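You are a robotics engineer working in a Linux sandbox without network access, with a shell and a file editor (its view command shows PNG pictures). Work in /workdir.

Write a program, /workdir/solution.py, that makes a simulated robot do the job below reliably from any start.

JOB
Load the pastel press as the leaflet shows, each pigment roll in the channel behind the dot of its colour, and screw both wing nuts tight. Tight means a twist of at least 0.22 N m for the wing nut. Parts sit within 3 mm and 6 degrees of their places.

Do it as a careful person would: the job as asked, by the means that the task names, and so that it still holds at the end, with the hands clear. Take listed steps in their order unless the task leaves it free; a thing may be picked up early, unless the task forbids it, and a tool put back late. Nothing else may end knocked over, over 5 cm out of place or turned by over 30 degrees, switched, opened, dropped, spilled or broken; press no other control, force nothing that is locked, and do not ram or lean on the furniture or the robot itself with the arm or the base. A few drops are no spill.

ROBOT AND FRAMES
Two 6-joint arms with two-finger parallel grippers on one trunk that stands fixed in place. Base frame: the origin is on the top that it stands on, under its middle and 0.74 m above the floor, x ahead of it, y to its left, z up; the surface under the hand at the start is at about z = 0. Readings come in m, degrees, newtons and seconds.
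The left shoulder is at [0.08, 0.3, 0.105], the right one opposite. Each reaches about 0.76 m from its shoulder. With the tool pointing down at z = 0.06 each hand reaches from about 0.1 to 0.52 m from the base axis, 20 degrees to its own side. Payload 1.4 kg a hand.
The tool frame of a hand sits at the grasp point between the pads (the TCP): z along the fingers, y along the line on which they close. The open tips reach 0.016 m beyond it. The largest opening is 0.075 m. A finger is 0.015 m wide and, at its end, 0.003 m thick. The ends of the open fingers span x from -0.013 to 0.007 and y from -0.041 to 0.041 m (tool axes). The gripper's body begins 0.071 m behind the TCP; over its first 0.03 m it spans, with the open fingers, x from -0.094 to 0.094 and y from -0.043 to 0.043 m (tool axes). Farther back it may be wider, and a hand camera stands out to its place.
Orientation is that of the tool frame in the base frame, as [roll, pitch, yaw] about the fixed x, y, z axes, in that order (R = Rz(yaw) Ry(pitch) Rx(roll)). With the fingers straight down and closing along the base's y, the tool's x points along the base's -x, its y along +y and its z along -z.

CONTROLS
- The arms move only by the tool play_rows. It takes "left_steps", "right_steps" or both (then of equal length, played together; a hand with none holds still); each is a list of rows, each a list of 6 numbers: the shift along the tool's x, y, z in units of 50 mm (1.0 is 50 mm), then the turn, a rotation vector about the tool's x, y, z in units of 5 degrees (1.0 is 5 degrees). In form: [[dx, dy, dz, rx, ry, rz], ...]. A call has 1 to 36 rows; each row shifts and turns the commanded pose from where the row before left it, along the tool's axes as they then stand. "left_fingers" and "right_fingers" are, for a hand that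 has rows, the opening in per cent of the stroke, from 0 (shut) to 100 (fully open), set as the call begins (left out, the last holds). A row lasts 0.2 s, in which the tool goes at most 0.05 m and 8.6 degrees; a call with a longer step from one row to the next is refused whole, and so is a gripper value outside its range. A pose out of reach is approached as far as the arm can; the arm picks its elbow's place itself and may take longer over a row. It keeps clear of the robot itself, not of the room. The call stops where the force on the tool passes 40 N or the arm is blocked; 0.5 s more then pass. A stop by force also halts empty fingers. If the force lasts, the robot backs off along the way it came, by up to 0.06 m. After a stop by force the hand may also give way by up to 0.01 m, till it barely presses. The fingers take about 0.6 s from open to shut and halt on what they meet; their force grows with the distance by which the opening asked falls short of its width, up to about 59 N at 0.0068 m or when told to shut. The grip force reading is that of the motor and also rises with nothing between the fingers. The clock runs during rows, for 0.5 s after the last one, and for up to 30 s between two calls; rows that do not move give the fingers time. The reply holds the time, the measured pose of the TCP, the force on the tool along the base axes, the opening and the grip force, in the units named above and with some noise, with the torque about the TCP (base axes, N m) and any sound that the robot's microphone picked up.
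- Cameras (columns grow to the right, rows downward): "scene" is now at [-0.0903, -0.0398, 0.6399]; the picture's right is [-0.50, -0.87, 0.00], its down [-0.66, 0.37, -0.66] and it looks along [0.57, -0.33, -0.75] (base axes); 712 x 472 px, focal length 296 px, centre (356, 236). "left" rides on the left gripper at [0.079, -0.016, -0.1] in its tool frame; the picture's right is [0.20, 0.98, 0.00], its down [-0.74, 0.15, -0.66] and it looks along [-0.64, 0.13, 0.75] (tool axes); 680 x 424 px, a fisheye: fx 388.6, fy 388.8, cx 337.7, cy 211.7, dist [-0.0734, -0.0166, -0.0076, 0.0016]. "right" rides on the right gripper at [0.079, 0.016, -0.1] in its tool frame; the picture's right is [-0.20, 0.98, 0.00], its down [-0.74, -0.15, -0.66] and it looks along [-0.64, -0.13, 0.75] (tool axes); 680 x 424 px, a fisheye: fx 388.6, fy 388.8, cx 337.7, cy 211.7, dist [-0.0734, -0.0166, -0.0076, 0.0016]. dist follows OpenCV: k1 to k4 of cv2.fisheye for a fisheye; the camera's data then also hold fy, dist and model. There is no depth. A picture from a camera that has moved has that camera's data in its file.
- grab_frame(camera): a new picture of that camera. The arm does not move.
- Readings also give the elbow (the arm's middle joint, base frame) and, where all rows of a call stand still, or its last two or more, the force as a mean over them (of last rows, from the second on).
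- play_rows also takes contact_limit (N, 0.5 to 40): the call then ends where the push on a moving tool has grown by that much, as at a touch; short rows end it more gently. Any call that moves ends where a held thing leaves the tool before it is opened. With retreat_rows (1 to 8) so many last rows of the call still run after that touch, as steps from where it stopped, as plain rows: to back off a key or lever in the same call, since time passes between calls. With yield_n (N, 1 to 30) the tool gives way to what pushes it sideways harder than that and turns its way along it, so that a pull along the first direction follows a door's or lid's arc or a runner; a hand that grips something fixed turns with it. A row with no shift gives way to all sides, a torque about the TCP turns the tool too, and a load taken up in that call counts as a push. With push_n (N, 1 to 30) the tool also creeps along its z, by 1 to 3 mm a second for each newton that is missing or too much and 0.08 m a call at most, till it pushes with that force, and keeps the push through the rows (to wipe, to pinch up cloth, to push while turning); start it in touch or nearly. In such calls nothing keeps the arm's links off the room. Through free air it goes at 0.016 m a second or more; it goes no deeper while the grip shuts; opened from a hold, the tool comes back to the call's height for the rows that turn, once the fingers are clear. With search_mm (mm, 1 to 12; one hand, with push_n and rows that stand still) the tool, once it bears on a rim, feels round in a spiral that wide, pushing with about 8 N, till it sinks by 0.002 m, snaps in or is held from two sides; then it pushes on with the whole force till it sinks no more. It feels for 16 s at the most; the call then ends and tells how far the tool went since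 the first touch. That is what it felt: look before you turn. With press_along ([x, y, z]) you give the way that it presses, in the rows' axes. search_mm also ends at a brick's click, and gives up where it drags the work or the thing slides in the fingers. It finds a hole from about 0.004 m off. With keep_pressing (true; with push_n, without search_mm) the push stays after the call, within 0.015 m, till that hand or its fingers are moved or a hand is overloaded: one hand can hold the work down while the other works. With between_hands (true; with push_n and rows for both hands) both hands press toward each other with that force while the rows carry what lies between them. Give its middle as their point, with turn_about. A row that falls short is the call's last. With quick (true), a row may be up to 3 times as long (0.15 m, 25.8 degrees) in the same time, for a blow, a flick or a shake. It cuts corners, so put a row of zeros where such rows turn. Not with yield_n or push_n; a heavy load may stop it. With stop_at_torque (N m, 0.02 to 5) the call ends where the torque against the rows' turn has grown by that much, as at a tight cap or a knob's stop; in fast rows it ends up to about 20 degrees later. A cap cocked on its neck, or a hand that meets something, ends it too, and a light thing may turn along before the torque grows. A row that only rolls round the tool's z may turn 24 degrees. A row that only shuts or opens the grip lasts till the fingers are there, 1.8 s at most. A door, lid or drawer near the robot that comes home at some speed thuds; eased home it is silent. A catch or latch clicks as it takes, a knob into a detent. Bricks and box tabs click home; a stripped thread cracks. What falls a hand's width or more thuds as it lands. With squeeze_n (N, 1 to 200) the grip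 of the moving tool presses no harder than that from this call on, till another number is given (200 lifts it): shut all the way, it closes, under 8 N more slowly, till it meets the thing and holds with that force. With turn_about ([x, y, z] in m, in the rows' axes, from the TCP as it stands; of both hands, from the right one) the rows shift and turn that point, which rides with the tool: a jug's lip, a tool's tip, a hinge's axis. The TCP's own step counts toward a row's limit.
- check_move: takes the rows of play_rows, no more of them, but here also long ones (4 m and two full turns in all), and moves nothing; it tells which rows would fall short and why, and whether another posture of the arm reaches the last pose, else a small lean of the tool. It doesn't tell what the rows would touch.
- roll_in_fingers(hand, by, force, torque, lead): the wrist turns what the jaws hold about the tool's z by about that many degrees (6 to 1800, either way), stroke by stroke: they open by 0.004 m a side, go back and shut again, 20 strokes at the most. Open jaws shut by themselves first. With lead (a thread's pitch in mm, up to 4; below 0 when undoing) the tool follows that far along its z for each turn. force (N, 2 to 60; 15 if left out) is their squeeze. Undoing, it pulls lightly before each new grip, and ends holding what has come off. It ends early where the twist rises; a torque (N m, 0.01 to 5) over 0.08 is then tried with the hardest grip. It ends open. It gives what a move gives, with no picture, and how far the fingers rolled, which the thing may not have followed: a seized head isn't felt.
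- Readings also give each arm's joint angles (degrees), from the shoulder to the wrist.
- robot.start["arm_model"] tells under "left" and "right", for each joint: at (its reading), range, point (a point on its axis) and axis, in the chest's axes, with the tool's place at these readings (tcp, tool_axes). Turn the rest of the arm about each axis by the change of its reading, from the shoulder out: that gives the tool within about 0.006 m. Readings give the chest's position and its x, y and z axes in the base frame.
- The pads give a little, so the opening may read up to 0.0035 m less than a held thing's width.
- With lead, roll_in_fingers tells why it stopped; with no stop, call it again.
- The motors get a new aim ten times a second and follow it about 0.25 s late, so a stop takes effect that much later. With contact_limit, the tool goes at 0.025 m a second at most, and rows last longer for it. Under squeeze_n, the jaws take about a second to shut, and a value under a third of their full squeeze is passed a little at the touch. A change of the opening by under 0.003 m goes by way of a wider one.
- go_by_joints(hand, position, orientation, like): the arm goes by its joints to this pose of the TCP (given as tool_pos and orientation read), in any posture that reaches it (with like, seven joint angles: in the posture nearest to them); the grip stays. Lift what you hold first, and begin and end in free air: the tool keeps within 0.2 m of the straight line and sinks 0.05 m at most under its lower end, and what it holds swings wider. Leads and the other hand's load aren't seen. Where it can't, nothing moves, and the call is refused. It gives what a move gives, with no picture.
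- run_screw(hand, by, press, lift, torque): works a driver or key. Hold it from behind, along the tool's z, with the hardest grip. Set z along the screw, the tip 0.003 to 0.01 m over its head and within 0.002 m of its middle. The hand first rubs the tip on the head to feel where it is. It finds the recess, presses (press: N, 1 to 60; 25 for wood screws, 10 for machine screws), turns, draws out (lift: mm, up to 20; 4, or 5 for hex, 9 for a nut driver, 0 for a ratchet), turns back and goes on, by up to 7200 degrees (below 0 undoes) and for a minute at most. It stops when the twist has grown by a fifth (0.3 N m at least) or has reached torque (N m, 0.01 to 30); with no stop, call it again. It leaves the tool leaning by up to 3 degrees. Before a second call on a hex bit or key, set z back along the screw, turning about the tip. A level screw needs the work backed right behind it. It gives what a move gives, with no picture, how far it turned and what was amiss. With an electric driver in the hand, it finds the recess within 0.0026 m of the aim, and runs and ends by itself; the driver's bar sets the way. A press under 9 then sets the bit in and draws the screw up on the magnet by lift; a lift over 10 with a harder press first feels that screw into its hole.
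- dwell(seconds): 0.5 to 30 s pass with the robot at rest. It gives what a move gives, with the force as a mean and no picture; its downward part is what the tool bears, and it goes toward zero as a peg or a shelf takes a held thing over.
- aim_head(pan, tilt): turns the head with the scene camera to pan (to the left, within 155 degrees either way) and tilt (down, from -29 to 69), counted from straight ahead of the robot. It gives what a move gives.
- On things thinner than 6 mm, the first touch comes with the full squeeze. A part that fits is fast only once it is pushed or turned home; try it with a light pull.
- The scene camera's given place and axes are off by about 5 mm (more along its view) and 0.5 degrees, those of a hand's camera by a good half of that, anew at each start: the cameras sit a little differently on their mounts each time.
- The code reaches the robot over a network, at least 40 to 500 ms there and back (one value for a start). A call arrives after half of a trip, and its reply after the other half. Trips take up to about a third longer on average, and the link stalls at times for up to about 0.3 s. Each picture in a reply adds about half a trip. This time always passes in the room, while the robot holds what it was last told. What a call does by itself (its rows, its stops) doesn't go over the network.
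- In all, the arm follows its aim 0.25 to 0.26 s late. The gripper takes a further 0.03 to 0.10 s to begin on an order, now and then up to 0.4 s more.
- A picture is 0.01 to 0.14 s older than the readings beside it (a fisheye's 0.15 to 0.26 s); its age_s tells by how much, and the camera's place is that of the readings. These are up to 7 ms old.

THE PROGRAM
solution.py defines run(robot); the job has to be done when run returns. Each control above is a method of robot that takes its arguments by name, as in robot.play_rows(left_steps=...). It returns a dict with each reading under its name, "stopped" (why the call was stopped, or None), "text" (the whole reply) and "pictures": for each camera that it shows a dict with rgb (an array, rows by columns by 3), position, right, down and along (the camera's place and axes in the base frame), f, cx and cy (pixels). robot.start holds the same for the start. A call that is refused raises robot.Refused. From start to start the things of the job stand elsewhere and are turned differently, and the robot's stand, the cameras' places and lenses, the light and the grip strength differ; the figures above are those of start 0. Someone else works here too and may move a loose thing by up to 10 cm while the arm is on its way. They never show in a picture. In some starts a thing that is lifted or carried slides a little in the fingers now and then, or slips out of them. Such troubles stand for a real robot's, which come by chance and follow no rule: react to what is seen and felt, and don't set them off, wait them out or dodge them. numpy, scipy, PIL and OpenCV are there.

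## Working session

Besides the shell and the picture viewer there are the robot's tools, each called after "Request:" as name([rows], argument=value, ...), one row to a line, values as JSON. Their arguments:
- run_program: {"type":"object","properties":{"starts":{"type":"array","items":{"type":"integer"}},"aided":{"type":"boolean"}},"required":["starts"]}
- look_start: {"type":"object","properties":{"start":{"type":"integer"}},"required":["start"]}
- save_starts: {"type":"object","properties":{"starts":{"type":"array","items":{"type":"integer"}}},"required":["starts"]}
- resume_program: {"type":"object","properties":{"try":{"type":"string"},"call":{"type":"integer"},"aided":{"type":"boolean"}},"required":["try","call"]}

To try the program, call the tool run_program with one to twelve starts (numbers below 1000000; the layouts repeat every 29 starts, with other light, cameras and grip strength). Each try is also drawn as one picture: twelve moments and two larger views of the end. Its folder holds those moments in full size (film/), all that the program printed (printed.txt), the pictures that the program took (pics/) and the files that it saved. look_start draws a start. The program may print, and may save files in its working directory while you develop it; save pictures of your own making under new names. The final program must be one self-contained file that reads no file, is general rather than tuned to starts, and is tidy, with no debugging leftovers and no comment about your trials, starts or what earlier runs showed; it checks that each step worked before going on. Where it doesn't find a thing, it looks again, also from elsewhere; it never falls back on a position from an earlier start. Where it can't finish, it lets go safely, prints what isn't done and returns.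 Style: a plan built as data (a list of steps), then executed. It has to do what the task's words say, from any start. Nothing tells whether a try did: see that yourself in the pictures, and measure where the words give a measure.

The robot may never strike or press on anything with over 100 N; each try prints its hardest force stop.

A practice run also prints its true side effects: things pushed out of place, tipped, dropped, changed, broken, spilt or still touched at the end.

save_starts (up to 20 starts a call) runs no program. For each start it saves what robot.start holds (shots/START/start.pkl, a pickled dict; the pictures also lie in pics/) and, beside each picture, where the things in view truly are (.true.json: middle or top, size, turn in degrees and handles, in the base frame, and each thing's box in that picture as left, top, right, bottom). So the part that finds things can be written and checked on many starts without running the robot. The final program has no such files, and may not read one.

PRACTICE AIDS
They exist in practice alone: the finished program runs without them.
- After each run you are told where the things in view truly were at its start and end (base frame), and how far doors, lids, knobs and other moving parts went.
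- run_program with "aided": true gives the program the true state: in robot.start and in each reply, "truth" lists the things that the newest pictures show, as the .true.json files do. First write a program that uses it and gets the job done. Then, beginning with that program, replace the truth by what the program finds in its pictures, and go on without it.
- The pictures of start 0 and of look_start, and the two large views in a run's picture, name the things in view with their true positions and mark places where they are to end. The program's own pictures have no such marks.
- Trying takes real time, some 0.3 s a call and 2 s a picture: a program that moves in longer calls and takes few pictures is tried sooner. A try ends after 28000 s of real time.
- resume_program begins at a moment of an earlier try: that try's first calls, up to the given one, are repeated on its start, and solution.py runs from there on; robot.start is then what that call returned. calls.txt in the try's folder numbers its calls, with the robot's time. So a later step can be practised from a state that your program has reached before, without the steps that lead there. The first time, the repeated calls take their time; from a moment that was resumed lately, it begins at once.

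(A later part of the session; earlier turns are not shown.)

```bash
cd /workdir; cat src/20_view.py src/30_shapes.py src/35_scene.py
```

```text
# -------------------------------------------------------------------------------------- vision

class View:
    """One picture with its lens, the camera's pose and a mask of what the robot hides."""

    def __init__(self, picture):
        self.rgb = np.asarray(picture["rgb"])
        self.height, self.width = self.rgb.shape[:2]
        axes = np.array([picture["right"], picture["down"], picture["along"]]).T
        self.read_pose = pose(squared_up(axes), picture["position"])
        self.pose = self.read_pose
        self.focal = np.array([picture["f"], picture.get("fy", picture["f"])])
        self.centre = np.array([picture["cx"], picture["cy"]])
        self.lens = picture.get("dist")
        self.hidden = np.zeros((self.height, self.width), bool)
        self.blocks = []
        red, green, blue = np.moveaxis(self.rgb.astype(np.float32), 2, 0)
        self.channels = np.dstack([red + green + blue, 4 * (red - green), 1.5 * (red + green) - 3 * blue])

    def _bent(self, angle):
        square, k = angle * angle, self.lens
        return angle * (1 + square * (k[0] + square * (k[1] + square * (k[2] + square * k[3]))))

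    def pixels(self, points):
        """Where points, given in the camera's axes, show in the picture."""
        p = np.asarray(points, float)
        if self.lens is None:
            return p[..., :2] / np.maximum(p[..., 2:], 1e-3) * self.focal + self.centre
        radius = np.hypot(p[..., 0], p[..., 1]) + 1e-12
        angle = np.minimum(np.arctan2(radius, p[..., 2]), 1.25)
        return p[..., :2] * (self._bent(angle) / radius)[..., None] * self.focal + self.centre

    def project(self, points):
        return self.pixels(apply(inverse(self.pose), points))

    def rays(self, pixels):
        """The directions of pixels, in the camera's axes."""
        m = (np.asarray(pixels, float) - self.centre) / self.focal
        if self.lens is None:
            return unit(np.concatenate([m, np.ones_like(m[..., :1])], -1))
        radius, table = np.linalg.norm(m, axis=-1) + 1e-12, np.linspace(0, 1.25, 400)
        angle = np.interp(radius, self._bent(table), table)
        return np.concatenate([m * (np.sin(angle) / radius)[..., None], np.cos(angle)[..., None]], -1)

    def on_plane(self, pixels, height):
        ray = self.rays(pixels) @ self.pose[:3, :3].T
        return self.pose[:3, 3] + ray * (height - self.pose[2, 3]) / np.minimum(ray[..., 2:], -1e-3)

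    def shows(self, pixels, border=3):
        u, v = pixels[..., 0], pixels[..., 1]
        inside = (u > border) & (u < self.width - 1 - border) & (v > border) & (v < self.height - 1 - border)
        rows = np.clip(np.rint(v), 0, self.height - 1).astype(int)
        columns = np.clip(np.rint(u), 0, self.width - 1).astype(int)
        return inside & ~self.hidden[rows, columns]

    def sample(self, pixels, image=None, smooth=cv2.INTER_LINEAR):
        image = self.channels if image is None else image
        grid = np.asarray(pixels, np.float32).reshape(len(pixels), -1, 2)
        found = cv2.remap(image, grid, None, smooth, borderMode=cv2.BORDER_REPLICATE)
        return found.reshape(pixels.shape[:-1] + image.shape[2:])

    def nearest_edges(self, pixels, normals, reach, signs):
        """For each pixel, the offset along its normal of the best edge near it, and its contrast."""
        steps = np.arange(-reach - 1.5, reach + 1.51, 0.5)
        tangents = normals[:, ::-1] * (1, -1)
        grid = (pixels[:, None, None] + steps[:, None, None] * normals[:, None, None]
                + np.array([-1.0, 0.0, 1.0])[:, None] * tangents[:, None, None])
        profile = self.sample(grid, smooth=cv2.INTER_CUBIC).mean(2)
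        profile /= (profile[..., 0].mean(1) + 30)[:, None, None]
        slope, steps = (profile[:, 4:] - profile[:, :-4]) / 2, steps[2:-2]
        signed = np.maximum(np.einsum("nsc,nc->ns", slope, signs), 0)
        size = np.where(signs.any(1)[:, None], signed, np.linalg.norm(slope, axis=2))
        peaks = (size[:, 1:-1] > size[:, :-2]) & (size[:, 1:-1] >= size[:, 2:])
        merit = np.sqrt(size[:, 1:-1]) * peaks * np.exp(-2 * (steps[1:-1] / reach) ** 2)
        n, k = np.arange(len(pixels)), merit.argmax(1) + 1
        before, top, after = size[n, k - 1], size[n, k], size[n, k + 1]
        nudge = np.clip((before - after) / np.minimum(before - 2 * top + after, -1e-9), -1, 1)
        return steps[k] + nudge / 4, top * (merit.max(1) > 0)

    @cached_property
    def edge_distances(self):
        """For each of eight directions, every pixel's distance from an edge that runs that way."""
        soft = cv2.GaussianBlur(self.channels, (0, 0), 1.0)
        light = soft[..., :1] + 30
        dx, dy = (cv2.Sobel(soft, cv2.CV_32F, *order, scale=0.125) / light for order in ((1, 0), (0, 1)))
        angle = np.arctan2(2 * (dx * dy).sum(2), (dx * dx - dy * dy).sum(2)) / 2
        size = np.sqrt((dx * dx + dy * dy).sum(2)) * 1000
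        edges = cv2.Canny((size * np.cos(angle)).astype(np.int16), (size * np.sin(angle)).astype(np.int16),
                          15, 35, L2gradient=True) > 0
        near = [edges & ~self.hidden & (np.abs(wrap(angle - k * np.pi / 8, np.pi)) < 20 * DEG) for k in range(8)]
        return np.dstack([cv2.distanceTransform((~m).astype(np.uint8), cv2.DIST_L2, 3) for m in near])


class Outline:
    """Points on the edges of a thing, in mm and in its own axes, as seen from one place.

    `inside` gives the colour change expected on stepping across an edge to its left as seen from
    the camera, in the view's three channels; without it any change will do.
    """

    def __init__(self):
        self.parts = []

    def add(self, points, tangents, keep=True, inside=(0, 0, 0)):
        points = np.asarray(points, float)
        rows = np.hstack([points * MM, np.broadcast_to(unit(tangents), points.shape),
                          np.broadcast_to(unit(inside), points.shape)])
        self.parts.append(rows[np.broadcast_to(keep, len(points))])

    def line(self, a, b, step=4.0, **options):
        a, b = np.array(a, float), np.array(b, float)
        count = max(1, round(np.linalg.norm(b - a) / step))
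        self.add(a + (np.arange(count) + 0.5)[:, None] / count * (b - a), b - a, **options)

    def arc(self, centre, radius, count=16, middle=0.0, span=2 * np.pi, **options):
        angle = middle + ((np.arange(count) + 0.5) / count - 0.5) * span
        c, s, zero = np.cos(angle), np.sin(angle), np.zeros(count)
        self.add(np.add(centre, radius * np.stack([c, s, zero], 1)), np.stack([-s, c, zero], 1), **options)

    def column(self, eye, x, y, radius, bottom, top, step=3.0, **options):
        """The two sides of an upright cylinder; returns the direction from it to the eye."""
        facing = np.arctan2(eye[1] - y, eye[0] - x)
        distance = np.hypot(eye[0] - x, eye[1] - y)
        if distance > 3 * radius:
            for way in (1, -1):
                angle = facing + way * np.arccos(radius / distance)
                foot = (x + radius * np.cos(angle), y + radius * np.sin(angle))
                ends = [(*foot, bottom), (*foot, top)][::way]
                self.line(*ends, step, **options)
        return facing

    def rim(self, eye, x0, x1, y0, y1, z, step=4.0, which="all", sides=(0, 1, 2, 3), **options):
        """A level rectangle: all sides, those that face the eye ("near") or the others ("far")."""
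        corners = [(x0, y0, z), (x1, y0, z), (x1, y1, z), (x0, y1, z)]
        near = [eye[1] < y0, eye[0] > x1, eye[1] > y1, eye[0] < x0]
        for i in sides:
            if which == "all" or near[i] == (which == "near"):
                self.line(corners[i], corners[(i + 1) % 4], step, **options)

    def silhouette(self, eye, bodies, step=2.0, **options):
        """The outer edge of some convex bodies together, each given by its corners."""
        ahead = unit(-eye)
        right = unit(cross(ahead, np.eye(3)[np.abs(ahead).argmin()]))

        def flat(points):
            local = (points - eye) @ np.array([right, cross(ahead, right), ahead]).T
            return (1000 * local[:, :2] / local[:, 2:]).astype(np.float32)
        hulls = [body[cv2.convexHull(flat(body), clockwise=True, returnPoints=False).ravel()] for body in bodies]
        for hull in hulls:
            sides = np.roll(hull, -1, 0) - hull
            lengths = np.linalg.norm(np.cross(sides, ahead), axis=1) + 1e-9
            ends = np.cumsum(lengths)
            marks = np.arange(step / 2, ends[-1], step)
            side = np.searchsorted(ends, marks)
            points = hull[side] + sides[side] * (1 - (ends[side] - marks) / lengths[side])[:, None]
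            keep = np.ones(len(points), bool)
            for other in (flat(other) for other in hulls if other is not hull):
                along, to = unit(np.roll(other, -1, 0) - other), flat(points)[:, None] - other
                keep &= (along[:, 0] * to[..., 1] - along[:, 1] * to[..., 0]).max(1) > 3
            self.add(points, sides[side], keep, **options)

    def behind(self, eye, low, high):
        """Drop the points so far that a box hides."""
        rows = self.rows()
        self.parts = [rows[~box_hides(eye * MM, rows[:, :3], np.multiply(low, MM), np.multiply(high, MM))]]

    def rows(self):
        return np.vstack(self.parts) if self.parts else np.zeros((0, 9))


def box_hides(eye, points, low, high):
    ray = points - eye
    ray = np.where(np.abs(ray) < 1e-9, 1e-9, ray)
    a, b = (low - eye) / ray, (high - eye) / ray
    enters, leaves = np.minimum(a, b).max(1), np.maximum(a, b).min(1)
    return (enters < leaves) & (leaves > 0) & (enters < 1 - 0.5 * MM / np.linalg.norm(ray, axis=1))


def seen_edges(view, shape, place):
    """The points of a shape at `place` that the view shows: points, pixels, normals, signs."""
    relative = inverse(view.pose) @ place
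    rows = shape(inverse(relative)[:3, 3] / MM).rows()
    points = rows[:, :3]
    in_camera = apply(relative, points)
    pixels = view.pixels(in_camera)
    keep = (in_camera[:, 2] > 0.02) & view.shows(pixels)
    for frame, low, high in view.blocks:
        into = inverse(frame)
        keep &= ~box_hides(apply(into, view.pose[:3, 3]), apply(into @ place, points), low, high)
    along = unit(view.pixels(apply(relative, points + 0.2 * MM * rows[:, 3:6])) - pixels)
    return points[keep], pixels[keep], along[keep, ::-1] * (1, -1), rows[keep, 6:]


@dataclass
class Fit:
    """A pose found in a picture, what the picture says about it, and how well the edges agree."""
    place: np.ndarray
    information: np.ndarray
    share: float = 0.0
    count: int = 0
    score: float = -np.inf

    def noise(self):
        """The covariance of the pose, allowing for errors that neighbouring edge points share."""
        vague = np.linalg.inv(spread([100] * 3, [30] * 3))
        return 4 * np.linalg.inv(self.information + vague) + spread([0.1] * 3, [0.04] * 3)


def best_fit(fits):
    return max(fits, key=lambda fit: fit.score)


def fit_edges(view, shape, expected, doubt, start=None, reaches=(8, 5, 3, 2, 2)):
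    """Move a shape from `start` onto the picture's edges, held near `expected` by the covariance."""
    place = expected if start is None else start
    stiffness = np.linalg.inv(doubt)
    to_camera = inverse(view.pose)
    for reach in reaches:
        points, pixels, normals, signs = seen_edges(view, shape, place)
        if len(points) < 8:
            return Fit(expected, np.zeros((6, 6)))
        offsets, contrast = view.nearest_edges(pixels, normals, reach, signs)
        targets = pixels + offsets[:, None] * normals
        trust = np.clip((contrast - 0.015) / 0.08, 0, 1)
        for _ in range(3):
            relative = to_camera @ place
            in_camera = apply(relative, points)
            here = view.pixels(in_camera)
            moved = view.pixels(in_camera[:, None] + 1e-5 * relative[:3, :3].T)
            slope = np.einsum("nkc,nc->nk", moved - here[:, None], normals) / 1e-5
            jacobian = np.hstack([slope, np.cross(points, slope)])
            miss = ((here - targets) * normals).sum(1)
            weight = trust / (1 + (miss / (0.25 * reach)) ** 2) / (0.35 * reach) ** 2
            information = jacobian.T @ (jacobian * weight[:, None])
            away = untwist(inverse(expected) @ place)
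            pull = jacobian.T @ (weight * miss) + stiffness @ away
            place = place @ twist(-np.linalg.solve(information + stiffness, pull))
    agree = (contrast > 0.025) * np.exp(-(miss / 0.9) ** 2)
    return Fit(place, information, float(agree.mean()), len(points), float(agree.sum() - away @ stiffness @ away / 2))


def rough_scores(view, rows, expected, twists, tolerance):
    """How well outline points lie on edges, for many small moves away from a pose at once."""
    relative = inverse(view.pose) @ expected
    turns = relative[:3, :3] @ Rotation.from_rotvec(twists[:, 3:]).as_matrix()
    points = rows[:, :3] @ turns.transpose(0, 2, 1) + apply(relative, twists[:, :3])[:, None]
    pixels = view.pixels(points)
    along = view.pixels(points + MM * rows[:, 3:6] @ turns.transpose(0, 2, 1)) - pixels
    way = np.rint(np.arctan2(-along[..., 0], along[..., 1]) * 8 / np.pi).astype(int) % 8
    u, v = np.moveaxis(np.clip(np.rint(pixels), 0, (view.width - 1, view.height - 1)).astype(int), 2, 0)
    closeness = np.maximum(0, 1 - view.edge_distances[v, u, way] / tolerance)
    return np.where(view.shows(pixels), closeness, 0.25).mean(1)


def search_edges(view, shape, expected, doubt, draws=1500, tries=5):
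    """Scatter poses as the covariance allows, close in on the best and fit the most promising."""
    random, root = np.random.default_rng(0), np.linalg.cholesky(doubt)
    rows = shape(apply(inverse(expected), view.pose[:3, 3]) / MM).rows()
    rows = rows[random.permutation(len(rows))[:90]]
    twists = random.normal(size=(draws, 6)) @ root.T
    for tolerance, scatter in ((14, 0.25), (8, 0.1), (5, 0.04)):
        best = twists[np.argsort(-rough_scores(view, rows, expected, twists, tolerance))[:draws // 30]]
        twists = np.vstack([best, np.repeat(best, 15, 0) + scatter * random.normal(size=(15 * len(best), 6)) @ root.T])
    starts = [np.zeros(6)]
    for draw in twists[np.argsort(-rough_scores(view, rows, expected, twists, 4))]:
        if len(starts) < tries and all(np.linalg.norm(np.linalg.solve(root, draw - s)) > 0.8 for s in starts):
            starts.append(draw)
    return best_fit(fit_edges(view, shape, expected, doubt, expected @ twist(start)) for start in starts)


# -------------------------------------------------------------------------------------- shapes
# Outlines are in mm. The press's axes: origin on the table midway between the studs, x along them
# towards the tray. A mould's and a nut's: origin in the middle of the underside, x lengthwise.

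OPEN = 75.0 * MM
BOARD_TOP, BOARD_HALF = 10.0 * MM, np.array([380, 150]) * MM
BED_TOP, LOWER_SEAT = 23.4 * MM, 24.0 * MM
STUD_X = 69.0 * MM
STUD_TOP = 74.0 * MM
CHANNEL_PITCH = 34.5 * MM
DOT_Y = -41.7 * MM
MOULD_LENGTH, MOULD_WIDTH = 166.0 * MM, 58.0 * MM
LOWER_HEIGHT, UPPER_HEIGHT = 18.0 * MM, 20.0 * MM
ROLL_RADIUS, ROLL_LENGTH = 8.0 * MM, 45.0 * MM
TRAY = (172, 348, -5, 75)                        # mm
SHEET_HEIGHT, SHEET_SLANT = 305, 60 * DEG        # the leaflet, in mm up from its foot
DARKER, LIGHTER = (-1, 0, 0), (1, 0, 0)

# The corners of one finger, outwards from its pad: the tip's outer, inner and back corner, the
# kink and the shoulder on its outer side, and a point far up the pad's back edge.
FINGER = np.array([(6.4, 2.7, 15.5), (5.4, 0.2, 15.7), (-6.1, -0.2, 14.2),
                   (6.5, 7.5, -12.1), (6.4, 20.9, -44.1), (-41.9, 1.65, -25.9)])


def fingers_outline(opening):
    def shape(eye):
        outline = Outline()
        for way in (1, -1):
            outer, inner, back, kink, shoulder, heel = (FINGER + (0, opening / MM / 2, 0)) * (1, way, 1)
            edges = [(kink, shoulder, 4), (outer, kink, 4), (inner, outer, 1), (back, inner, 3), (heel, back, 4)]
            for a, b, step in edges:
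                outline.line(*(b, a)[::way], step, inside=DARKER)
        return outline
    return shape


def fingers_mask(view, tool, opening):
    """What the fingers, their carriers and the lens's rim hide in a hand's picture."""
    mask = np.zeros(view.hidden.shape, np.uint8)
    base = np.array([(7, 26, -52), (7, 25, -72), (7, -2, -72), (-50, -1, -60)])
    parts = [FINGER[:4], np.vstack([FINGER[2:], base])]
    for way in (1, -1):
        for part in parts:
            corners = (part + (0, opening / MM / 2, 0)) * (1, way, 1) * MM
            edges = corners[:, None, None] + np.linspace(0, 1, 7)[:, None] * (corners[:, None] - corners[:, None, None])
            for a in view.project(apply(tool, edges.reshape(-1, 3))).reshape(len(corners), -1, 2):
                cv2.fillConvexPoly(mask, cv2.convexHull(a.astype(np.int32)), 1)
    carrier = np.stack([np.full(9, 9.0), np.linspace(-65, 65, 9), np.full(9, -64.0)], 1) * MM
    line = view.project(apply(tool, carrier))
    cv2.fillPoly(mask, [np.vstack([line, (line[-1, 0], 500), (line[0, 0], 500)]).astype(np.int32)], 1)
    rows, columns = np.mgrid[:view.height, :view.width]
    return (cv2.dilate(mask, np.ones((7, 7), np.uint8)) > 0) | (np.hypot(columns - view.centre[0], rows - view.centre[1]) > 350)


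def press_outline(eye):
    """The bed with its dots and studs, and the four cleats round it."""
    outline, top = Outline(), BED_TOP / MM
    outline.rim(eye, -95, 95, -52, 40, top, which="far")
    for x in (-CHANNEL_PITCH, 0, CHANNEL_PITCH):
        outline.arc((x / MM, DOT_Y / MM, top), 7.1, 20)
    outline.rim(eye, -60.6, 60.6, -67.3, -53, 18, 5, sides=(0, 1, 3))
    outline.rim(eye, -60.6, 60.6, 41, 55.3, 18, 5, sides=(1, 2, 3))
    outline.rim(eye, 96, 110.8, -52.5, 40.5, 18, 5, sides=(0, 1, 2))
    outline.rim(eye, -110.8, -96, -52.5, 40.5, 18, 5, sides=(0, 2, 3))
    outline.behind(eye, (-95, -52, 10), (95, 40, top - 0.1))
    studs = (-STUD_X / MM, STUD_X / MM)
    for x in studs:
        outline.behind(eye, (x - 5, -5, 20), (x + 5, 5, 76))
    for x in studs:
        facing = outline.column(eye, x, 0, 4.0, 27, 71)
        outline.arc((x, 0, top), 4.0, 5, facing, 2.0)
        outline.arc((x, 0, STUD_TOP / MM), 3.1, 5, facing + np.pi, 2.0)
    return outline


def slab_outline(eye, height):
    outline, a, b = Outline(), MOULD_LENGTH / MM / 2, MOULD_WIDTH / MM / 2
    outline.rim(eye, -a, a, -b, b, 0, which="near")
    outline.rim(eye, -a, a, -b, b, height, which="far")
    for x in (-a, a):
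        for y in (-b, b):
            if eye[0] / x > 1 or eye[1] / y > 1:
                outline.line((x, y, 0), (x, y, height))
    return outline, (-a, a, -b, b)


def lower_outline(eye):
    top = LOWER_HEIGHT / MM
    outline, sides = slab_outline(eye, top)
    outline.rim(eye, *sides, top, which="near", inside=LIGHTER)
    for x in (-STUD_X, STUD_X):
        outline.arc((x / MM, 0, top), 4.2, inside=DARKER)
    for x in np.array([-1, 0, 1]) * CHANNEL_PITCH / MM:
        outline.rim(eye, x - 8.4, x + 8.4, -23.7, 23.7, top, inside=DARKER)
    return outline


def upper_outline(eye):
    top = UPPER_HEIGHT / MM
    outline, sides = slab_outline(eye, top)
    outline.rim(eye, *sides, top - 2, which="near")
    for x in (-STUD_X, STUD_X):
        outline.arc((x / MM, 0, top), 4.4)
    return outline


def ring(radius, z):
    angles = np.arange(24) * np.pi / 12
    return np.stack([radius * np.cos(angles), radius * np.sin(angles), np.full(24, z)], 1)


WING = np.array([(x, y, z) for x, z in ((7, 2.2), (20.4, 9.4), (20.5, 22.3), (17.9, 24.9), (12.5, 24.6), (7, 10))
                 for y in (-1.8, 1.8)])
NUT_BODIES = [np.vstack([ring(8.8, 0), ring(8.8, 10.9)]), WING, WING * (-1, 1, 1)]
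ROLL_BODY = np.vstack([ring(6.5, -22.5), ring(7.9, -20.5), ring(7.9, 20.5), ring(6.5, 22.5)])[:, [0, 2, 1]]


def nut_outline(eye):
    outline = Outline()
    outline.silhouette(eye, NUT_BODIES, 1.5, inside=(0, 0, 1))
    return outline


def roll_outline(colour):
    def shape(eye):
        outline = Outline()
        outline.silhouette(eye, [ROLL_BODY], 2.0, inside={"red": (0, 1, 0), "yellow": (0, -0.3, 1), "blue": (0, -0.3, -1)}[colour])
        return outline
    return shape


# ------------------------------------------------------------------- the board and the leaflet

def grid(xs, ys, zs):
    return np.stack(np.meshgrid(xs, ys, zs), -1).reshape(-1, 3).astype(float)


def board_outline(eye):
    """The work board with the bed and the tray on it, in the press's axes."""
    outline = Outline()
    outline.rim(eye, -380, 380, -150, 150, BOARD_TOP / MM, 12, which="far", inside=(0, -0.3, -1))
    outline.rim(eye, -380, 380, -150, 150, BOARD_TOP / MM / 2, 12, which="near", inside=(0, -0.3, -1))
    outline.rim(eye, -95, 95, -52, 40, BED_TOP / MM, 12, inside=(0, -1, 0))
    outline.rim(eye, *TRAY, 17, 12, inside=(0, 1, 0.5))
    return outline


def on_leaflet(x, up):
    """Points of the leaflet's slanting sheet in mm, `up` from its foot."""
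    x, up = np.broadcast_arrays(x, up)
    return np.stack([x, up * np.cos(SHEET_SLANT), up * np.sin(SHEET_SLANT)], -1).reshape(-1, 3)


def leaflet_outline(eye):
    outline, corners = Outline(), on_leaflet([-210, 210, 210, -210], [0, 0, SHEET_HEIGHT, SHEET_HEIGHT])
    for a, b in zip(corners, np.roll(corners, -1, 0)):
        outline.line(a, b, 8, inside=(1, 0, -0.5))
    return outline


def sample_at(view, image, points, places):
    """An image's values at a thing's points (mm) for many places (x, y, yaw), and which of them show."""
    c, s, (x, y, z) = np.cos(places[:, 2:]), np.sin(places[:, 2:]), points.T * MM
    pixels = view.project(np.stack([places[:, :1] + c * x - s * y, places[:, 1:2] + s * x + c * y, z + 0 * c], -1))
    return view.sample(pixels, image), view.shows(pixels)


def distinct(rows, apart, count):
    """The first few rows that differ from each other by more than `apart` somewhere."""
    found = []
    while len(rows) and len(found) < count:
        found.append(rows[0])
        rows = rows[(np.abs(rows - rows[0]) > apart).any(1)]
    return np.array(found)


def best_places(merit, count, step=(0.04, 0.04, 10 * DEG), low=(0, -0.7, 0), high=(0.9, 0.7, 2 * np.pi)):
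    """The places on the table (x, y, yaw) of the highest merit: a coarse grid, then closing in."""
    random, step = np.random.default_rng(0), np.array(step)
    places = grid(*map(np.arange, low, high, step))
    for scatter in (0.5, 0.25, 0.12, 0.06):
        merits = np.concatenate([merit(part) for part in np.array_split(places, 1 + len(places) // 2000)])
        best = distinct(places[np.argsort(-merits)], scatter * step, 100)
        places = np.vstack([best, np.repeat(best, 15, 0) + scatter * step * random.normal(size=(15 * len(best), 3))])
    return [flat_pose(*place) for place in distinct(places[np.argsort(-merit(places))], step, count)]


def log_colours(view, blur):
    return np.moveaxis(np.log(cv2.GaussianBlur(view.rgb.astype(np.float32), (0, 0), blur) + 4), 2, 0)


def find_board(view):
    """The press's place, from the tints of table, board, bed and tray."""
    red, green, blue = log_colours(view, 1.5)
    tints, along = np.dstack([blue - red, green - red]), np.linspace(-340, 340, 9)
    patches = [(grid(along, (-180, 180), 0), (0, 0)), (grid((-410, 410), (-120, -40, 40, 120), 0), (0, 0)),
               (grid(along, (-122, 122), 10), (0.28, 0.1)), (grid((-355, -250, -160), (-50, 50), 10), (0.28, 0.1)),
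               (grid((-65, -20, 20, 65), (-20, 15), 23), (0.44, 0.31)), (grid((185, 233, 288, 335), (15, 55), 18), (-0.19, -0.16))]
    points = np.vstack([patch for patch, _ in patches])
    expected = np.vstack([np.tile(tint, (len(patch), 1)) for patch, tint in patches])

    def merit(places):
        found, shows = sample_at(view, tints, points, places)
        off = found - expected
        off -= (off * shows[..., None]).sum(1, keepdims=True) / (shows.sum(1)[:, None, None] + 1e-9)
        return (shows * (np.maximum(0, 1 - np.linalg.norm(off, axis=2) / 0.2) - 0.35)).mean(1)
    places = [place @ flat_pose(0, 0, turn) for place in best_places(merit, 2) for turn in (0, np.pi)]
    return best_fit(fit_edges(view, board_outline, place, spread([15, 15, 5], [0.5, 0.5, 2])) for place in places)


def find_leaflet(view):
    """The leaflet's place, as a white sheet that is lighter than what lies round it."""
    red, _, blue = log_colours(view, 0.7)
    light = cv2.morphologyEx(blue + np.minimum(blue - red, 0), cv2.MORPH_CLOSE, np.ones((9, 9), np.uint8))
    across, up = np.linspace(-185, 185, 8), np.linspace(25, SHEET_HEIGHT - 25, 6)
    inner, outer = (np.vstack([on_leaflet(across, -way), on_leaflet(across, SHEET_HEIGHT + way),
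                               on_leaflet(-210 - way, up), on_leaflet(210 + way, up)]) for way in (-22, 22))
    white = np.percentile(light[~view.hidden], 99)

    def merit(places):
        (a, a_shows), (b, b_shows) = (sample_at(view, light, points, places) for points in (inner, outer))
        return (a_shows * (np.clip((a - white) / 0.5 + 0.7, -0.5, 0.3) + b_shows * np.clip((a - b) / 0.25 - 0.4, -0.6, 0.6))).mean(1)
    level = best_fit(search_edges(view, leaflet_outline, place, spread([20, 20, 5], [1.5, 1, 4]), 300, 2)
                     for place in best_places(merit, 6))
    tilted = search_edges(view, leaflet_outline, levelled(level.place), spread([12, 12, 10], [4, 2, 2]), 3000, 8)
    return tilted if tilted.share > level.share + 0.1 else level


def hide_balls(view, spheres):
    mask = view.hidden.astype(np.uint8)
    for x, y, z, radius in moved_balls(inverse(view.pose), spheres):
        if z > 2 * radius:
            size = view.focal[0] * (radius + 4 * MM) * np.linalg.norm((x, y, z)) / z ** 2
            cv2.circle(mask, tuple(np.rint(view.pixels((x, y, z))).astype(int)), int(size) + 1, 1, -1)
    view.hidden = mask > 0
```

```bash
cd /workdir; cat src/37_parts.py src/40_calibration.py src/45_room.py src/50_hand.py
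```

```text
# --------------------------------------------------------------------------------------- parts

def colour_masks(view, press):
    """Which pixels have the colour of which part, with the grey board taken as neutral."""
    red, green, blue = log_colours(view, 1.0)
    ratios = np.dstack([red - green, green - blue, blue])
    board = view.project(apply(press, grid(np.arange(-360, 361, 20), np.arange(-140, 141, 20), 10) * MM))
    board = board[view.shows(board)]
    grey = np.median(view.sample(board, ratios), 0) if len(board) > 30 else np.array([0, 0, 5.1])
    red, yellow, light = np.moveaxis(ratios - np.clip(grey, (-0.15, -0.15, 4.7), (0.15, 0.15, 5.3)), 2, 0)
    white = (light > 0.2) & (yellow < 0.15) & (light > np.percentile(light[~view.hidden], 99.7) - 0.16)
    return {"red": red > 0.55, "blue": (yellow < -0.3) & (red < -0.2), "yellow": (yellow > 0.7) & (light + yellow > -0.1),
            "brass": (yellow > 0.36) & (red < 0.6 * yellow), "white": white, "ground": (light > -0.25) & ~white,
            "steel": (np.abs(red - 0.03) < 0.09) & (np.abs(yellow - 0.04) < 0.11) & (light < -0.18) & (light > -1.1)}


def patches(view, mask, height, area):
    """The middles, at that height, of the patches of a mask that are about as large as `area`."""
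    mask = cv2.morphologyEx((mask & ~view.hidden).astype(np.uint8), cv2.MORPH_CLOSE, np.ones((5, 5), np.uint8))
    _, _, stats, centres = cv2.connectedComponentsWithStats(mask)
    points = view.on_plane(centres[1:], height)
    ranges = np.linalg.norm(points - view.pose[:3, 3], axis=1)
    sizes = stats[1:, cv2.CC_STAT_AREA] * (ranges / view.focal[0]) ** 2 / area
    return points[(ranges < 0.42) & (sizes > 0.3) & (sizes < 2.2)]


def tips_down(lean, clearance):
    """A leaning tool astride the origin, with its fingertips `clearance` above it."""
    R = pointing(0, lean)
    return pose(R, (-(R @ (0, 0, 11 * MM))[0], 0, clearance - (FINGER[:3] * MM @ R[2]).min()))


class Part:
    """A loose part of the press: its look, its box in mm, and its place in the press's axes."""

    def __init__(self, name, shape, colour, low, high, mass):
        self.name, self.shape, self.colour, self.mass = name, shape, colour, mass
        self.low, self.high = np.array(low, float), np.array(high, float)
        self.middle = (self.low + self.high) / 2 * MM
        self.spot, self.fitted = None, False

    def search(self, view, masks):
        """The fits of this part wherever the view shows something like it."""
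        fits = [search_edges(view, self.shape, place, doubt, 600, 3) for place, doubt in self.guesses(view, masks)]
        return [fit_edges(view, self.shape, levelled(fit.place), self.LYING, fit.place, (3, 2, 2)) for fit in fits]

    def shows_in(self, fit):
        return fit.share > self.LEAST_SHARE and fit.count > self.LEAST_COUNT

    def balls(self):
        radius = (self.high - self.low).min() / 2
        corners = zip(self.low + radius, self.high - radius)
        centres = grid(*(np.linspace(a, b, 1 + int(np.ceil((b - a) / (2 * radius)))) for a, b in corners))
        return np.column_stack([centres, np.full(len(centres), radius)]) * MM


class Mould(Part):
    LYING, HELD = spread([8, 8, 4], [3, 2.5, 5]), spread([2.5, 1, 2.5], [2, 3, 1])
    LEAST_SHARE, LEAST_COUNT = 0.5, 50
    WIDTH, OPENING, SQUEEZE = 57.8 * MM, OPEN, 200

    def __init__(self, name, shape, colour, height, seat, mass):
        super().__init__(name, shape, colour, (-83, -29, 0), (83, 29, height / MM), mass)
        self.height, self.seat = height, seat

    def search(self, view, masks):
        def coloured(fit):
            pixels = view.project(apply(fit.place, grid((-58, -52, 52, 58), (-18, 0, 18), self.height / MM) * MM))
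            return view.sample(pixels, masks[self.colour].astype(np.float32))[view.shows(pixels)].sum() >= 4
        return [fit for fit in super().search(view, masks) if coloured(fit)]

    def guesses(self, view, masks):
        """Where the view shows an oblong of the mould's colour with board or table round it."""
        image = cv2.GaussianBlur(np.dstack([masks[self.colour], masks["ground"]]).astype(np.float32), (0, 0), 1.5)
        along, across, top = (-70, -52, -17, 17, 52, 70), (-14, 14), self.height / MM + 7
        inner, outer = (np.vstack([grid(along, (-29 - way, 29 + way), top), grid((-83 - way, 83 + way), across, top)])
                        for way in (-9, 11))

        def merit(places):
            (a, a_shows), (b, b_shows) = (sample_at(view, image, points, places) for points in (inner, outer))
            return (a_shows * (a[..., 0] - 0.5 + b_shows * a[..., 0] * (b[..., 1] - b[..., 0]))).mean(1)
        middle = view.on_plane(view.centre - (0, 90), top * MM)[:2]
        places = best_places(merit, 3, (0.016, 0.016, 7.5 * DEG), (*middle - 0.3, 0), (*middle + 0.3, np.pi))
        good = merit(np.array([(*place[:2, 3], yaw_of(place)) for place in places])) > 0.4
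        return [(raised(place, 7 * MM), spread([6, 6, 4], [4, 3, 3])) for place, ok in zip(places, good) if ok]


class Roll(Part):
    LYING, HELD = spread([5, 5, 6], [6, 0.01, 10]), spread([2.5, 0.3, 2.5], [2, 0.01, 2])
    LEAST_SHARE, LEAST_COUNT = 0.55, 15
    WIDTH, OPENING, SQUEEZE = 44.4 * MM, 58 * MM, 10

    def __init__(self, colour):
        super().__init__(colour + " roll", roll_outline(colour), colour, (-8, -22.5, -8), (8, 22.5, 8), 0.015)

    def guesses(self, view, masks):
        points = patches(view, masks[self.colour], 24 * MM, 2 * ROLL_RADIUS * ROLL_LENGTH)
        return [(flat_pose(*point[:2], yaw, point[2]), spread([4, 4, 7], [4, 0.01, 15]))
                for point in points for yaw in np.arange(4) * np.pi / 4]


class Nut(Part):
    LYING, HELD = spread([5, 5, 4], [1, 1, 10]), spread([1.5, 0.3, 1.5], [1, 2, 2])
    LEAST_SHARE, LEAST_COUNT = 0.65, 20
    WIDTH, OPENING, SQUEEZE = 16.5 * MM, 40 * MM, 200

    def __init__(self, name):
        super().__init__(name, nut_outline, "brass", (-20.5, -9, 0), (20.5, 9, 25), 0.02)

    def guesses(self, view, masks):
        points = patches(view, masks[self.colour], 20 * MM, 500 * MM ** 2)
        return [(flat_pose(*point[:2], yaw, BOARD_TOP), spread([4, 4, 3], [1, 1, 15]))
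                for point in points for yaw in np.arange(4) * np.pi / 4]


# --------------------------------------------------------------------------------- calibration

class Calibration:
    """What lies between an arm's readings and the truth: a Kalman filter fed by views of the press.

    Each joint has an offset, a slope, a flex under weight, some play and a part that wanders as the
    arm moves. The camera's seat on the hand and the place of the press are estimated with them.
    """

    OFFSET, SLOPE, FLEX, PLAY, WANDER, SEAT = (slice(i, i + 6) for i in range(0, 36, 6))
    PRESS = slice(36, 39)
    WANDERING = np.array([0.07, 0.12, 0.12, 0.15, 0.12, 0.12]) * DEG

    def __init__(self, arm, mount, press, q):
        self.arm, self.mount, self.first_press = arm, mount, press
        self.q, self.way = q, np.zeros(6)
        self.home, self.home_torques = q, arm.weight_torques(q)
        self.state = np.zeros(39)
        self.state[self.PLAY] = -np.array([0.17, 0.05, 0.05, 0.05, 0.05, 0.05]) * DEG
        self.doubt = np.diag(np.concatenate([
            np.array([1.0, 2, 2, 2.5, 2.5, 2.5]) * DEG, np.full(6, 0.3 * DEG), np.full(6, 0.4 * DEG),
            np.full(6, 0.06 * DEG), self.WANDERING, np.full(3, 3 * MM), np.full(3, 0.25 * DEG),
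            [10 * MM, 10 * MM, 1.5 * DEG]]) ** 2)

    def follow(self, q):
        """Take note of a new reading of the joints."""
        moved = q - self.q
        kept = np.exp(-(np.linalg.norm(moved) + 0.2 * DEG) / (40 * DEG))
        self.state[self.WANDER] *= kept
        self.doubt[self.WANDER] *= kept
        self.doubt[:, self.WANDER] *= kept
        self.shake(np.sqrt(1 - kept ** 2))
        self.q, self.way = q, np.clip(self.way + moved / (0.15 * DEG), -1, 1)

    def shake(self, amount):
        self.doubt[self.WANDER, self.WANDER] += np.diag((amount * self.WANDERING) ** 2)

    def _terms(self, q, way):
        return np.stack([np.ones(6), q - self.home, self.arm.weight_torques(q) - self.home_torques, way, np.ones(6)])

    def error(self, q, way):
        """True joint angles minus read ones."""
        return (self._terms(q, way) * self.state[:30].reshape(5, 6)).sum(0)

    def tool(self):
        return self.arm.tool(self.q + self.error(self.q, self.way))

    def seat(self):
        return twist(self.state[self.SEAT]) @ self.mount

    def camera(self):
        return self.tool() @ self.seat()

    def press(self):
        return self.first_press @ flat_pose(*self.state[self.PRESS])

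    def _slopes(self, place):
        """How a thing at `place` seems to move, in its own axes, with each part of the state."""
        tool, points, axes = self.arm.chain(self.q + self.error(self.q, self.way))
        R, p = place[:3, :3], place[:3, 3]

        def turns(about, at):
            return np.vstack([R.T @ np.cross(about, p - at).T, R.T @ about.T])
        joints = turns(axes, points)
        shifts = np.vstack([R.T @ tool[:3, :3], np.zeros((3, 3))])
        return np.hstack([-joints * term for term in self._terms(self.q, self.way)]
                         + [-shifts, -turns(tool[:3, :3].T, tool[:3, 3]), np.eye(6)[:, [0, 1, 5]]])

    def press_doubt(self):
        slopes = self._slopes(self.press())
        return slopes @ self.doubt @ slopes.T

    def _update(self, slopes, miss, noise, before):
        gain = self.doubt @ slopes.T @ np.linalg.inv(slopes @ self.doubt @ slopes.T + noise)
        self.state = before + gain @ (miss + slopes @ (self.state - before))
        return gain

    def see_press(self, in_camera, noise):
        before = self.state.copy()
        for _ in range(3):
            slopes = self._slopes(self.press())
            gain = self._update(slopes, untwist(inverse(self.press()) @ self.camera() @ in_camera), noise, before)
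        self.doubt = self.doubt - gain @ slopes @ self.doubt
        self.doubt = (self.doubt + self.doubt.T) / 2

    def see_fingers(self, in_camera, noise):
        slopes = -np.eye(39)[self.SEAT]
        gain = self._update(slopes, untwist(self.seat() @ in_camera), noise, self.state.copy())
        self.doubt = self.doubt - gain @ slopes @ self.doubt


# ---------------------------------------------------------------------------------- clearances

def balls(a, b, radius):
    """A row of overlapping balls from one point to another: x, y, z and radius of each."""
    count = 2 + int(np.linalg.norm(np.subtract(b, a)) / (1.5 * radius))
    return np.column_stack([np.linspace(a, b, count), np.full(count, radius)])


def moved_balls(T, spheres):
    return np.column_stack([apply(T, spheres[:, :3]), spheres[:, 3]])


@cache
def hand_balls(side, opening_mm):
    """The gripper and its camera as balls in the tool's axes."""
    camera = (86, 17 if side == "right" else -17, -108)
    parts = [balls((-15, 0, -125), camera, 8), [(*camera, 24)], balls((-44, 0, -105), (-44, 0, -175), 32)]
    parts += [balls((-8, y, -76), (-82, y, -76), 15) for y in (-29, 0, 29)]
    for z, back, radius in ((13.5, -6.5, 2), (9, -11, 2.2), (3, -16, 2.6), (-4, -22, 3), (-12, -30, 4),
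                            (-22, -38, 6), (-33, -52, 8), (-45, -80, 11), (-58, -100, 13)):
        for y in (opening_mm / 2 + radius, -opening_mm / 2 - radius):
            parts.append(balls((6.4 - radius, y, z), (back + radius, y, z), radius))
    return np.vstack(parts) * MM


def arm_balls(arm, q, in_hand):
    """The links of an arm as balls, with those given in the tool's axes."""
    tool, p, axes = arm.chain(q)
    knuckle = p[2] + 0.06 * unit(cross(p[3] - p[2], axes[2])) + 0.015 * unit(p[3] - p[2])
    links = [(p[1], p[2], 0.042, 7), (p[2], knuckle, 0.056, 2), (knuckle, p[3], 0.04, 6), (p[3], p[4], 0.044, 3)]
    rows = [np.column_stack([a + np.arange(n)[:, None] / (n - 1) * (b - a), np.full(n, r)]) for a, b, r, n in links]
    return np.vstack(rows + [moved_balls(tool, in_hand)])


class Room:
    """What stands on the table, as boxes."""

    def __init__(self):
        self.boxes = {}
        self.put("table", np.eye(4), (-2000, -2000, -1000), (2000, 2000, 0))

    def put(self, name, place, low, high):
        """Enter a box by two corners, in mm and in the axes of `place`."""
        self.boxes[name] = (inverse(place @ shift(*np.add(low, high) * MM / 2))[:3], np.subtract(high, low) * MM / 2)

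    def remove(self, name):
        self.boxes.pop(name, None)

    def gaps(self, spheres, ignore=()):
        """How far each of the balls is from the nearest box."""
        frames, halves = (np.array(x) for x in zip(*(box for name, box in self.boxes.items() if name not in ignore)))
        beyond = np.abs(frames[..., :3] @ spheres[:, :3].T + frames[..., 3:]) - halves[..., None]
        distances = np.sqrt((np.maximum(beyond, 0) ** 2).sum(1)) + np.minimum(beyond.max(1), 0)
        return distances.min(0) - spheres[:, 3]

    def gap(self, spheres, ignore=()):
        return float(self.gaps(spheres, ignore).min())


# ---------------------------------------------------------------------------------------- hand

def read_tool(reply, side):
    roll, pitch, yaw = np.array(reply[side + "_orientation"]) * DEG
    return pose(about_z(yaw) @ about_y(pitch) @ about_x(roll), reply[side + "_tool_pos"])


class Hand:
    """One arm with its gripper and camera, moved to true poses despite friction and misreadings."""

    FRICTION = np.array([0.27, 0.78, 0.55, 0.55, 0.5, 0.38]) * DEG   # a moving joint trails by this
    SCATTER = np.array([0.07, 0.09, 0.13, 0.11, 0.11, 0.11]) * DEG   # and stops this far off
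    STIFFNESS = np.array([80.0, 80, 80, 10, 10, 10])                # N m a radian
    LEAST_ELBOW = 30 * DEG

    def __init__(self, robot, side, room, press):
        self.robot, self.side, self.room, self.reply = robot, side, room, robot.start
        self.arm = Arm(robot.start, side)
        self.aim = read_tool(robot.start, side)
        mount = inverse(self.aim) @ View(robot.start["pictures"][side]).read_pose
        self.calibration = Calibration(self.arm, mount, press, self.arm.solve(self.aim)[0])
        self.held = np.zeros((0, 4))
        self.load, self.load_point, self.doubt = 0.0, np.zeros(3), np.zeros((7, 7))
        self.doubt[:6, :6] = spread([2] * 3, [0.4] * 3)

    def tool(self):
        return self.calibration.tool()

    def joints(self):
        return self.calibration.q + self.calibration.error(self.calibration.q, self.calibration.way)

    def opening(self):
        return self.reply[self.side + "_opening"]

    def force(self):
        return np.array(self.reply[self.side + "_force"])

    def torque(self):
        return np.array(self.reply[self.side + "_ft_torque"])

    def bearing(self, point):
        """The direction from the arm's foot to a point."""
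        return np.arctan2(point[1] - self.arm.foot[1], point[0] - self.arm.foot[0])

    def look(self):
        view = View(self.robot.grab_frame(camera=self.side)["pictures"][self.side])
        view.pose = self.calibration.camera()
        view.hidden = fingers_mask(view, self.tool(), self.opening())
        return view

    # What the arm can reach, and by which way.

    def body(self, q, opening=None):
        opening = self.opening() if opening is None else opening
        return arm_balls(self.arm, q, np.vstack([hand_balls(self.side, round(opening / MM)), self.held]))

    def reach(self, target):
        """The true joint angles for a pose, or None if the arm cannot take it."""
        q, short = self.arm.solve(target)
        read = q - self.calibration.error(q, np.zeros(6))
        return q if short == 0 and self.arm.room(read) > 0 and min(q[2], read[2]) > self.LEAST_ELBOW else None

    def gap(self, target, opening=None, ignore=()):
        """The room round the arm at a pose; far below zero if it is out of reach."""
        q = self.reach(target)
        return -1.0 if q is None else self.room.gap(self.body(q, opening), ignore)

    def lifted(self, q, height):
        """The same joint angles with the shoulder raised till the tool is at that height."""
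        q = q.copy()
        while self.arm.tool(q)[2, 3] < height and q[1] > -45 * DEG:
            q[1] -= 1.5 * DEG
        return q

    @staticmethod
    def joint_line(start, end):
        rows = max(np.linalg.norm((end - start)[:3]) / (3.5 * DEG), np.linalg.norm((end - start)[3:]) / (6 * DEG), 1e-3)
        return [end + (start - end) * left / rows for left in [*np.arange(rows - 1, 0.5, -1), min(0.35, rows / 3), 0]]

    def spare(self, path, margin, opening=None):
        """The least room along a path beyond the margin, which shrinks to what its two ends have."""
        bodies = [self.body(q, opening) for q in path]
        gaps = np.array([self.room.gaps(body) for body in bodies])
        needed = np.full(gaps.shape, margin)
        for end in (0, -1):
            away = np.linalg.norm((bodies - bodies[end])[..., :3], axis=2)
            needed = np.minimum(needed, gaps[end] + 0.15 * away - 1.5 * MM)
        return (gaps - needed).min()

    def route(self, goal, margin, opening=None):
        start = self.joints()
        level, options = max(self.arm.tool(q)[2, 3] for q in (start, goal)), []
        for height in (0, *(level + lift for lift in (0, 0.025, 0.05, 0.09, 0.14, 0.2))):
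            corners = [start, self.lifted(start, height), self.lifted(goal, height), goal]
            path = [start] + [q for a, b in zip(corners, corners[1:]) if np.any(a != b) for q in self.joint_line(a, b)]
            options.append((self.spare(path, margin, opening), path))
            if options[-1][0] >= 0:
                break
        spare, path = max(options, key=lambda option: option[0])
        if spare < -0.6 * margin:
            raise Trouble("there is no clear way for the arm")
        return path

    # Moving.

    def _take(self, reply):
        self.reply = reply
        self.calibration.follow(self.arm.solve(read_tool(reply, self.side))[0])
        if reply["stopped"]:
            self.aim = read_tool(reply, self.side)
            self.doubt[:6, :6] += spread([8] * 3, [1.5] * 3)
            raise Trouble(f"the arm stopped ({reply['stopped']})")

    def _play(self, commands, opening=None, **options):
        """Send commanded joint angles, one set a row."""
        if opening is not None:
            options[self.side + "_fingers"] = float(np.clip(100 * opening / OPEN, 0, 100))
        rows = []
        for q in commands:
            start, end = self.aim, self.arm.tool(q)
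            way = untwist(inverse(start) @ end)
            parts = int(max(np.linalg.norm(way[:3]) / (45 * MM), np.linalg.norm(way[3:]) / (8 * DEG))) + 1
            for part in range(1, parts + 1):
                aim = between(start, end, part / parts)
                step, self.aim = untwist(inverse(self.aim) @ aim), aim
                rows.append([float(x) for x in np.concatenate([step[:3] / (50 * MM), step[3:] / (5 * DEG)])])
        for first in range(0, len(rows), 36):
            self._take(self.robot.play_rows(**{self.side + "_steps": rows[first:first + 36]}, **options))

    def _command(self, q, way):
        """The joint readings that go with true angles, and the command that bears the load there."""
        goal = q - self.calibration.error(q - self.calibration.error(q, way), way)
        return goal, goal - self.load * self.sag(goal)

    def run(self, path, free=True, **options):
        """Go through true joint angles, leading each joint by its friction, then ease off."""
        before = self.calibration.q
        last, way, push, commands = self.joints(), self.calibration.way, np.zeros(6), []
        for q in path:
            way = np.clip(way + (q - last) / (0.15 * DEG), -1, 1)
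            push = np.clip(push + (q - last) / (0.03 * DEG), -1, 1)
            goal, rest = self._command(q, way)
            commands.append(rest + push * self.FRICTION)
            last = q
        self._play(commands + [commands[-1]] * 2 + [rest + 0.2 * push * self.FRICTION], **options)
        if free:
            self._learn(goal, np.abs(push) > 0.9, np.linalg.norm(self.calibration.q - before))

    def sag(self, q):
        """How far the joints give under each kilogram of load."""
        tool, places, axes = self.arm.chain(q)
        return (np.cross(apply(tool, self.load_point) - places, -9.81 * UP) * axes).sum(1) / self.STIFFNESS

    def _learn(self, goal, moved, distance):
        """Correct the tracked command and the load by where the joints that moved came to rest."""
        tool, places, axes = self.arm.chain(goal)
        self.doubt[:6, :6] += spread([0.05 + 0.5 * distance] * 3, [0.01 + 0.05 * distance] * 3)
        slopes = np.vstack([np.cross(axes, tool[:3, 3] - places).T, axes.T])
        slopes = np.column_stack([np.linalg.inv(slopes), self.sag(goal)])[moved]
        noise = np.diag((1.3 * self.SCATTER[moved]) ** 2)
        gain = self.doubt @ slopes.T @ np.linalg.inv(slopes @ self.doubt @ slopes.T + noise)
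        change = gain @ (self.calibration.q - goal)[moved]
        self.doubt -= gain @ slopes @ self.doubt
        self.aim = pose(rotation(change[3:6]) @ self.aim[:3, :3], self.aim[:3, 3] + change[:3])
        self.load += change[6]

    def go(self, target, opening=None, margin=20 * MM):
        """Travel to a pose through free air."""
        goal = self.reach(target)
        if goal is None:
            raise Trouble("a pose is out of reach")
        self.run(self.route(goal, margin, opening), opening=opening)

    def straight(self, start, target, step, turn=5 * DEG):
        """True joint angles along a straight line of the tool, slowing towards its end."""
        way = untwist(inverse(start) @ target)
        rows = max(np.linalg.norm(way[:3]) / step, np.linalg.norm(way[3:]) / turn, 1e-3)
        left = [*np.arange(rows - 1, 0.5, -1), min(0.35, rows / 3), 0]
        return [self.arm.solve(between(start, target, 1 - x / rows))[0] for x in left]

    def move(self, target, step=12 * MM, turn=5 * DEG, **options):
        self.run(self.straight(self.tool(), target, step, turn), **options)

    def miss(self, target, point=(0, 0, 0), weights=1.0):
        """How far a point in the tool's axes is from where it belongs, and how far the tool is turned."""
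        tool = self.tool()
        return weights * np.concatenate([apply(target, point) - apply(tool, point),
                                         rotation_vector(target[:3, :3] @ tool[:3, :3].T)])

    def arrive(self, target, tolerance=0.6 * MM, point=(0, 0, 0)):
        """Shiver the joints out of their friction, then nudge as few of them as will do."""
        goal, rest = self._command(self.arm.solve(target)[0], np.zeros(6))
        swings = [(-1) ** k * (self.FRICTION + 0.4 * DEG * (1 - k / 5)) * (1, 1, -1, 1, 1, 1) for k in range(10)]
        self._play([rest + swing for swing in swings for _ in range(2)] + [rest])
        self._learn(goal, np.ones(6, bool), 0.0)
        weights = np.array([1, 1, 0.5, 0.03, 0.03, 0.03])
        for _ in range(3):
            miss = self.miss(target, point, weights)
            if np.linalg.norm(miss) < tolerance:
                return
            tool, places, axes = self.arm.chain(self.joints())
            slopes = weights[:, None] * np.vstack([np.cross(axes, apply(tool, point) - places).T, axes.T])
            options = []
            for subset in range(1, 64):
                chosen = slopes * [subset >> j & 1 for j in range(6)]
                nudge = np.linalg.lstsq(chosen, miss, rcond=None)[0]
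                options.append((np.sum((chosen @ nudge - miss) ** 2) + np.sum((chosen * self.SCATTER) ** 2), subset, nudge))
            self.run([self.joints() + min(options)[2]])

    def grip(self, opening, rows=1, squeeze=200):
        self._play([self.arm.solve(self.aim)[0]] * rows, opening, squeeze_n=squeeze)

    def carry(self, mass, centre=(0, 0, 0)):
        """Lead the arm for a weight at a point in the tool's axes; a negative one makes it press down."""
        self.load, self.load_point = mass, centre
        self.doubt[6], self.doubt[:, 6] = 0, 0
        self.doubt[6, 6] = (0.3 * mass) ** 2
```

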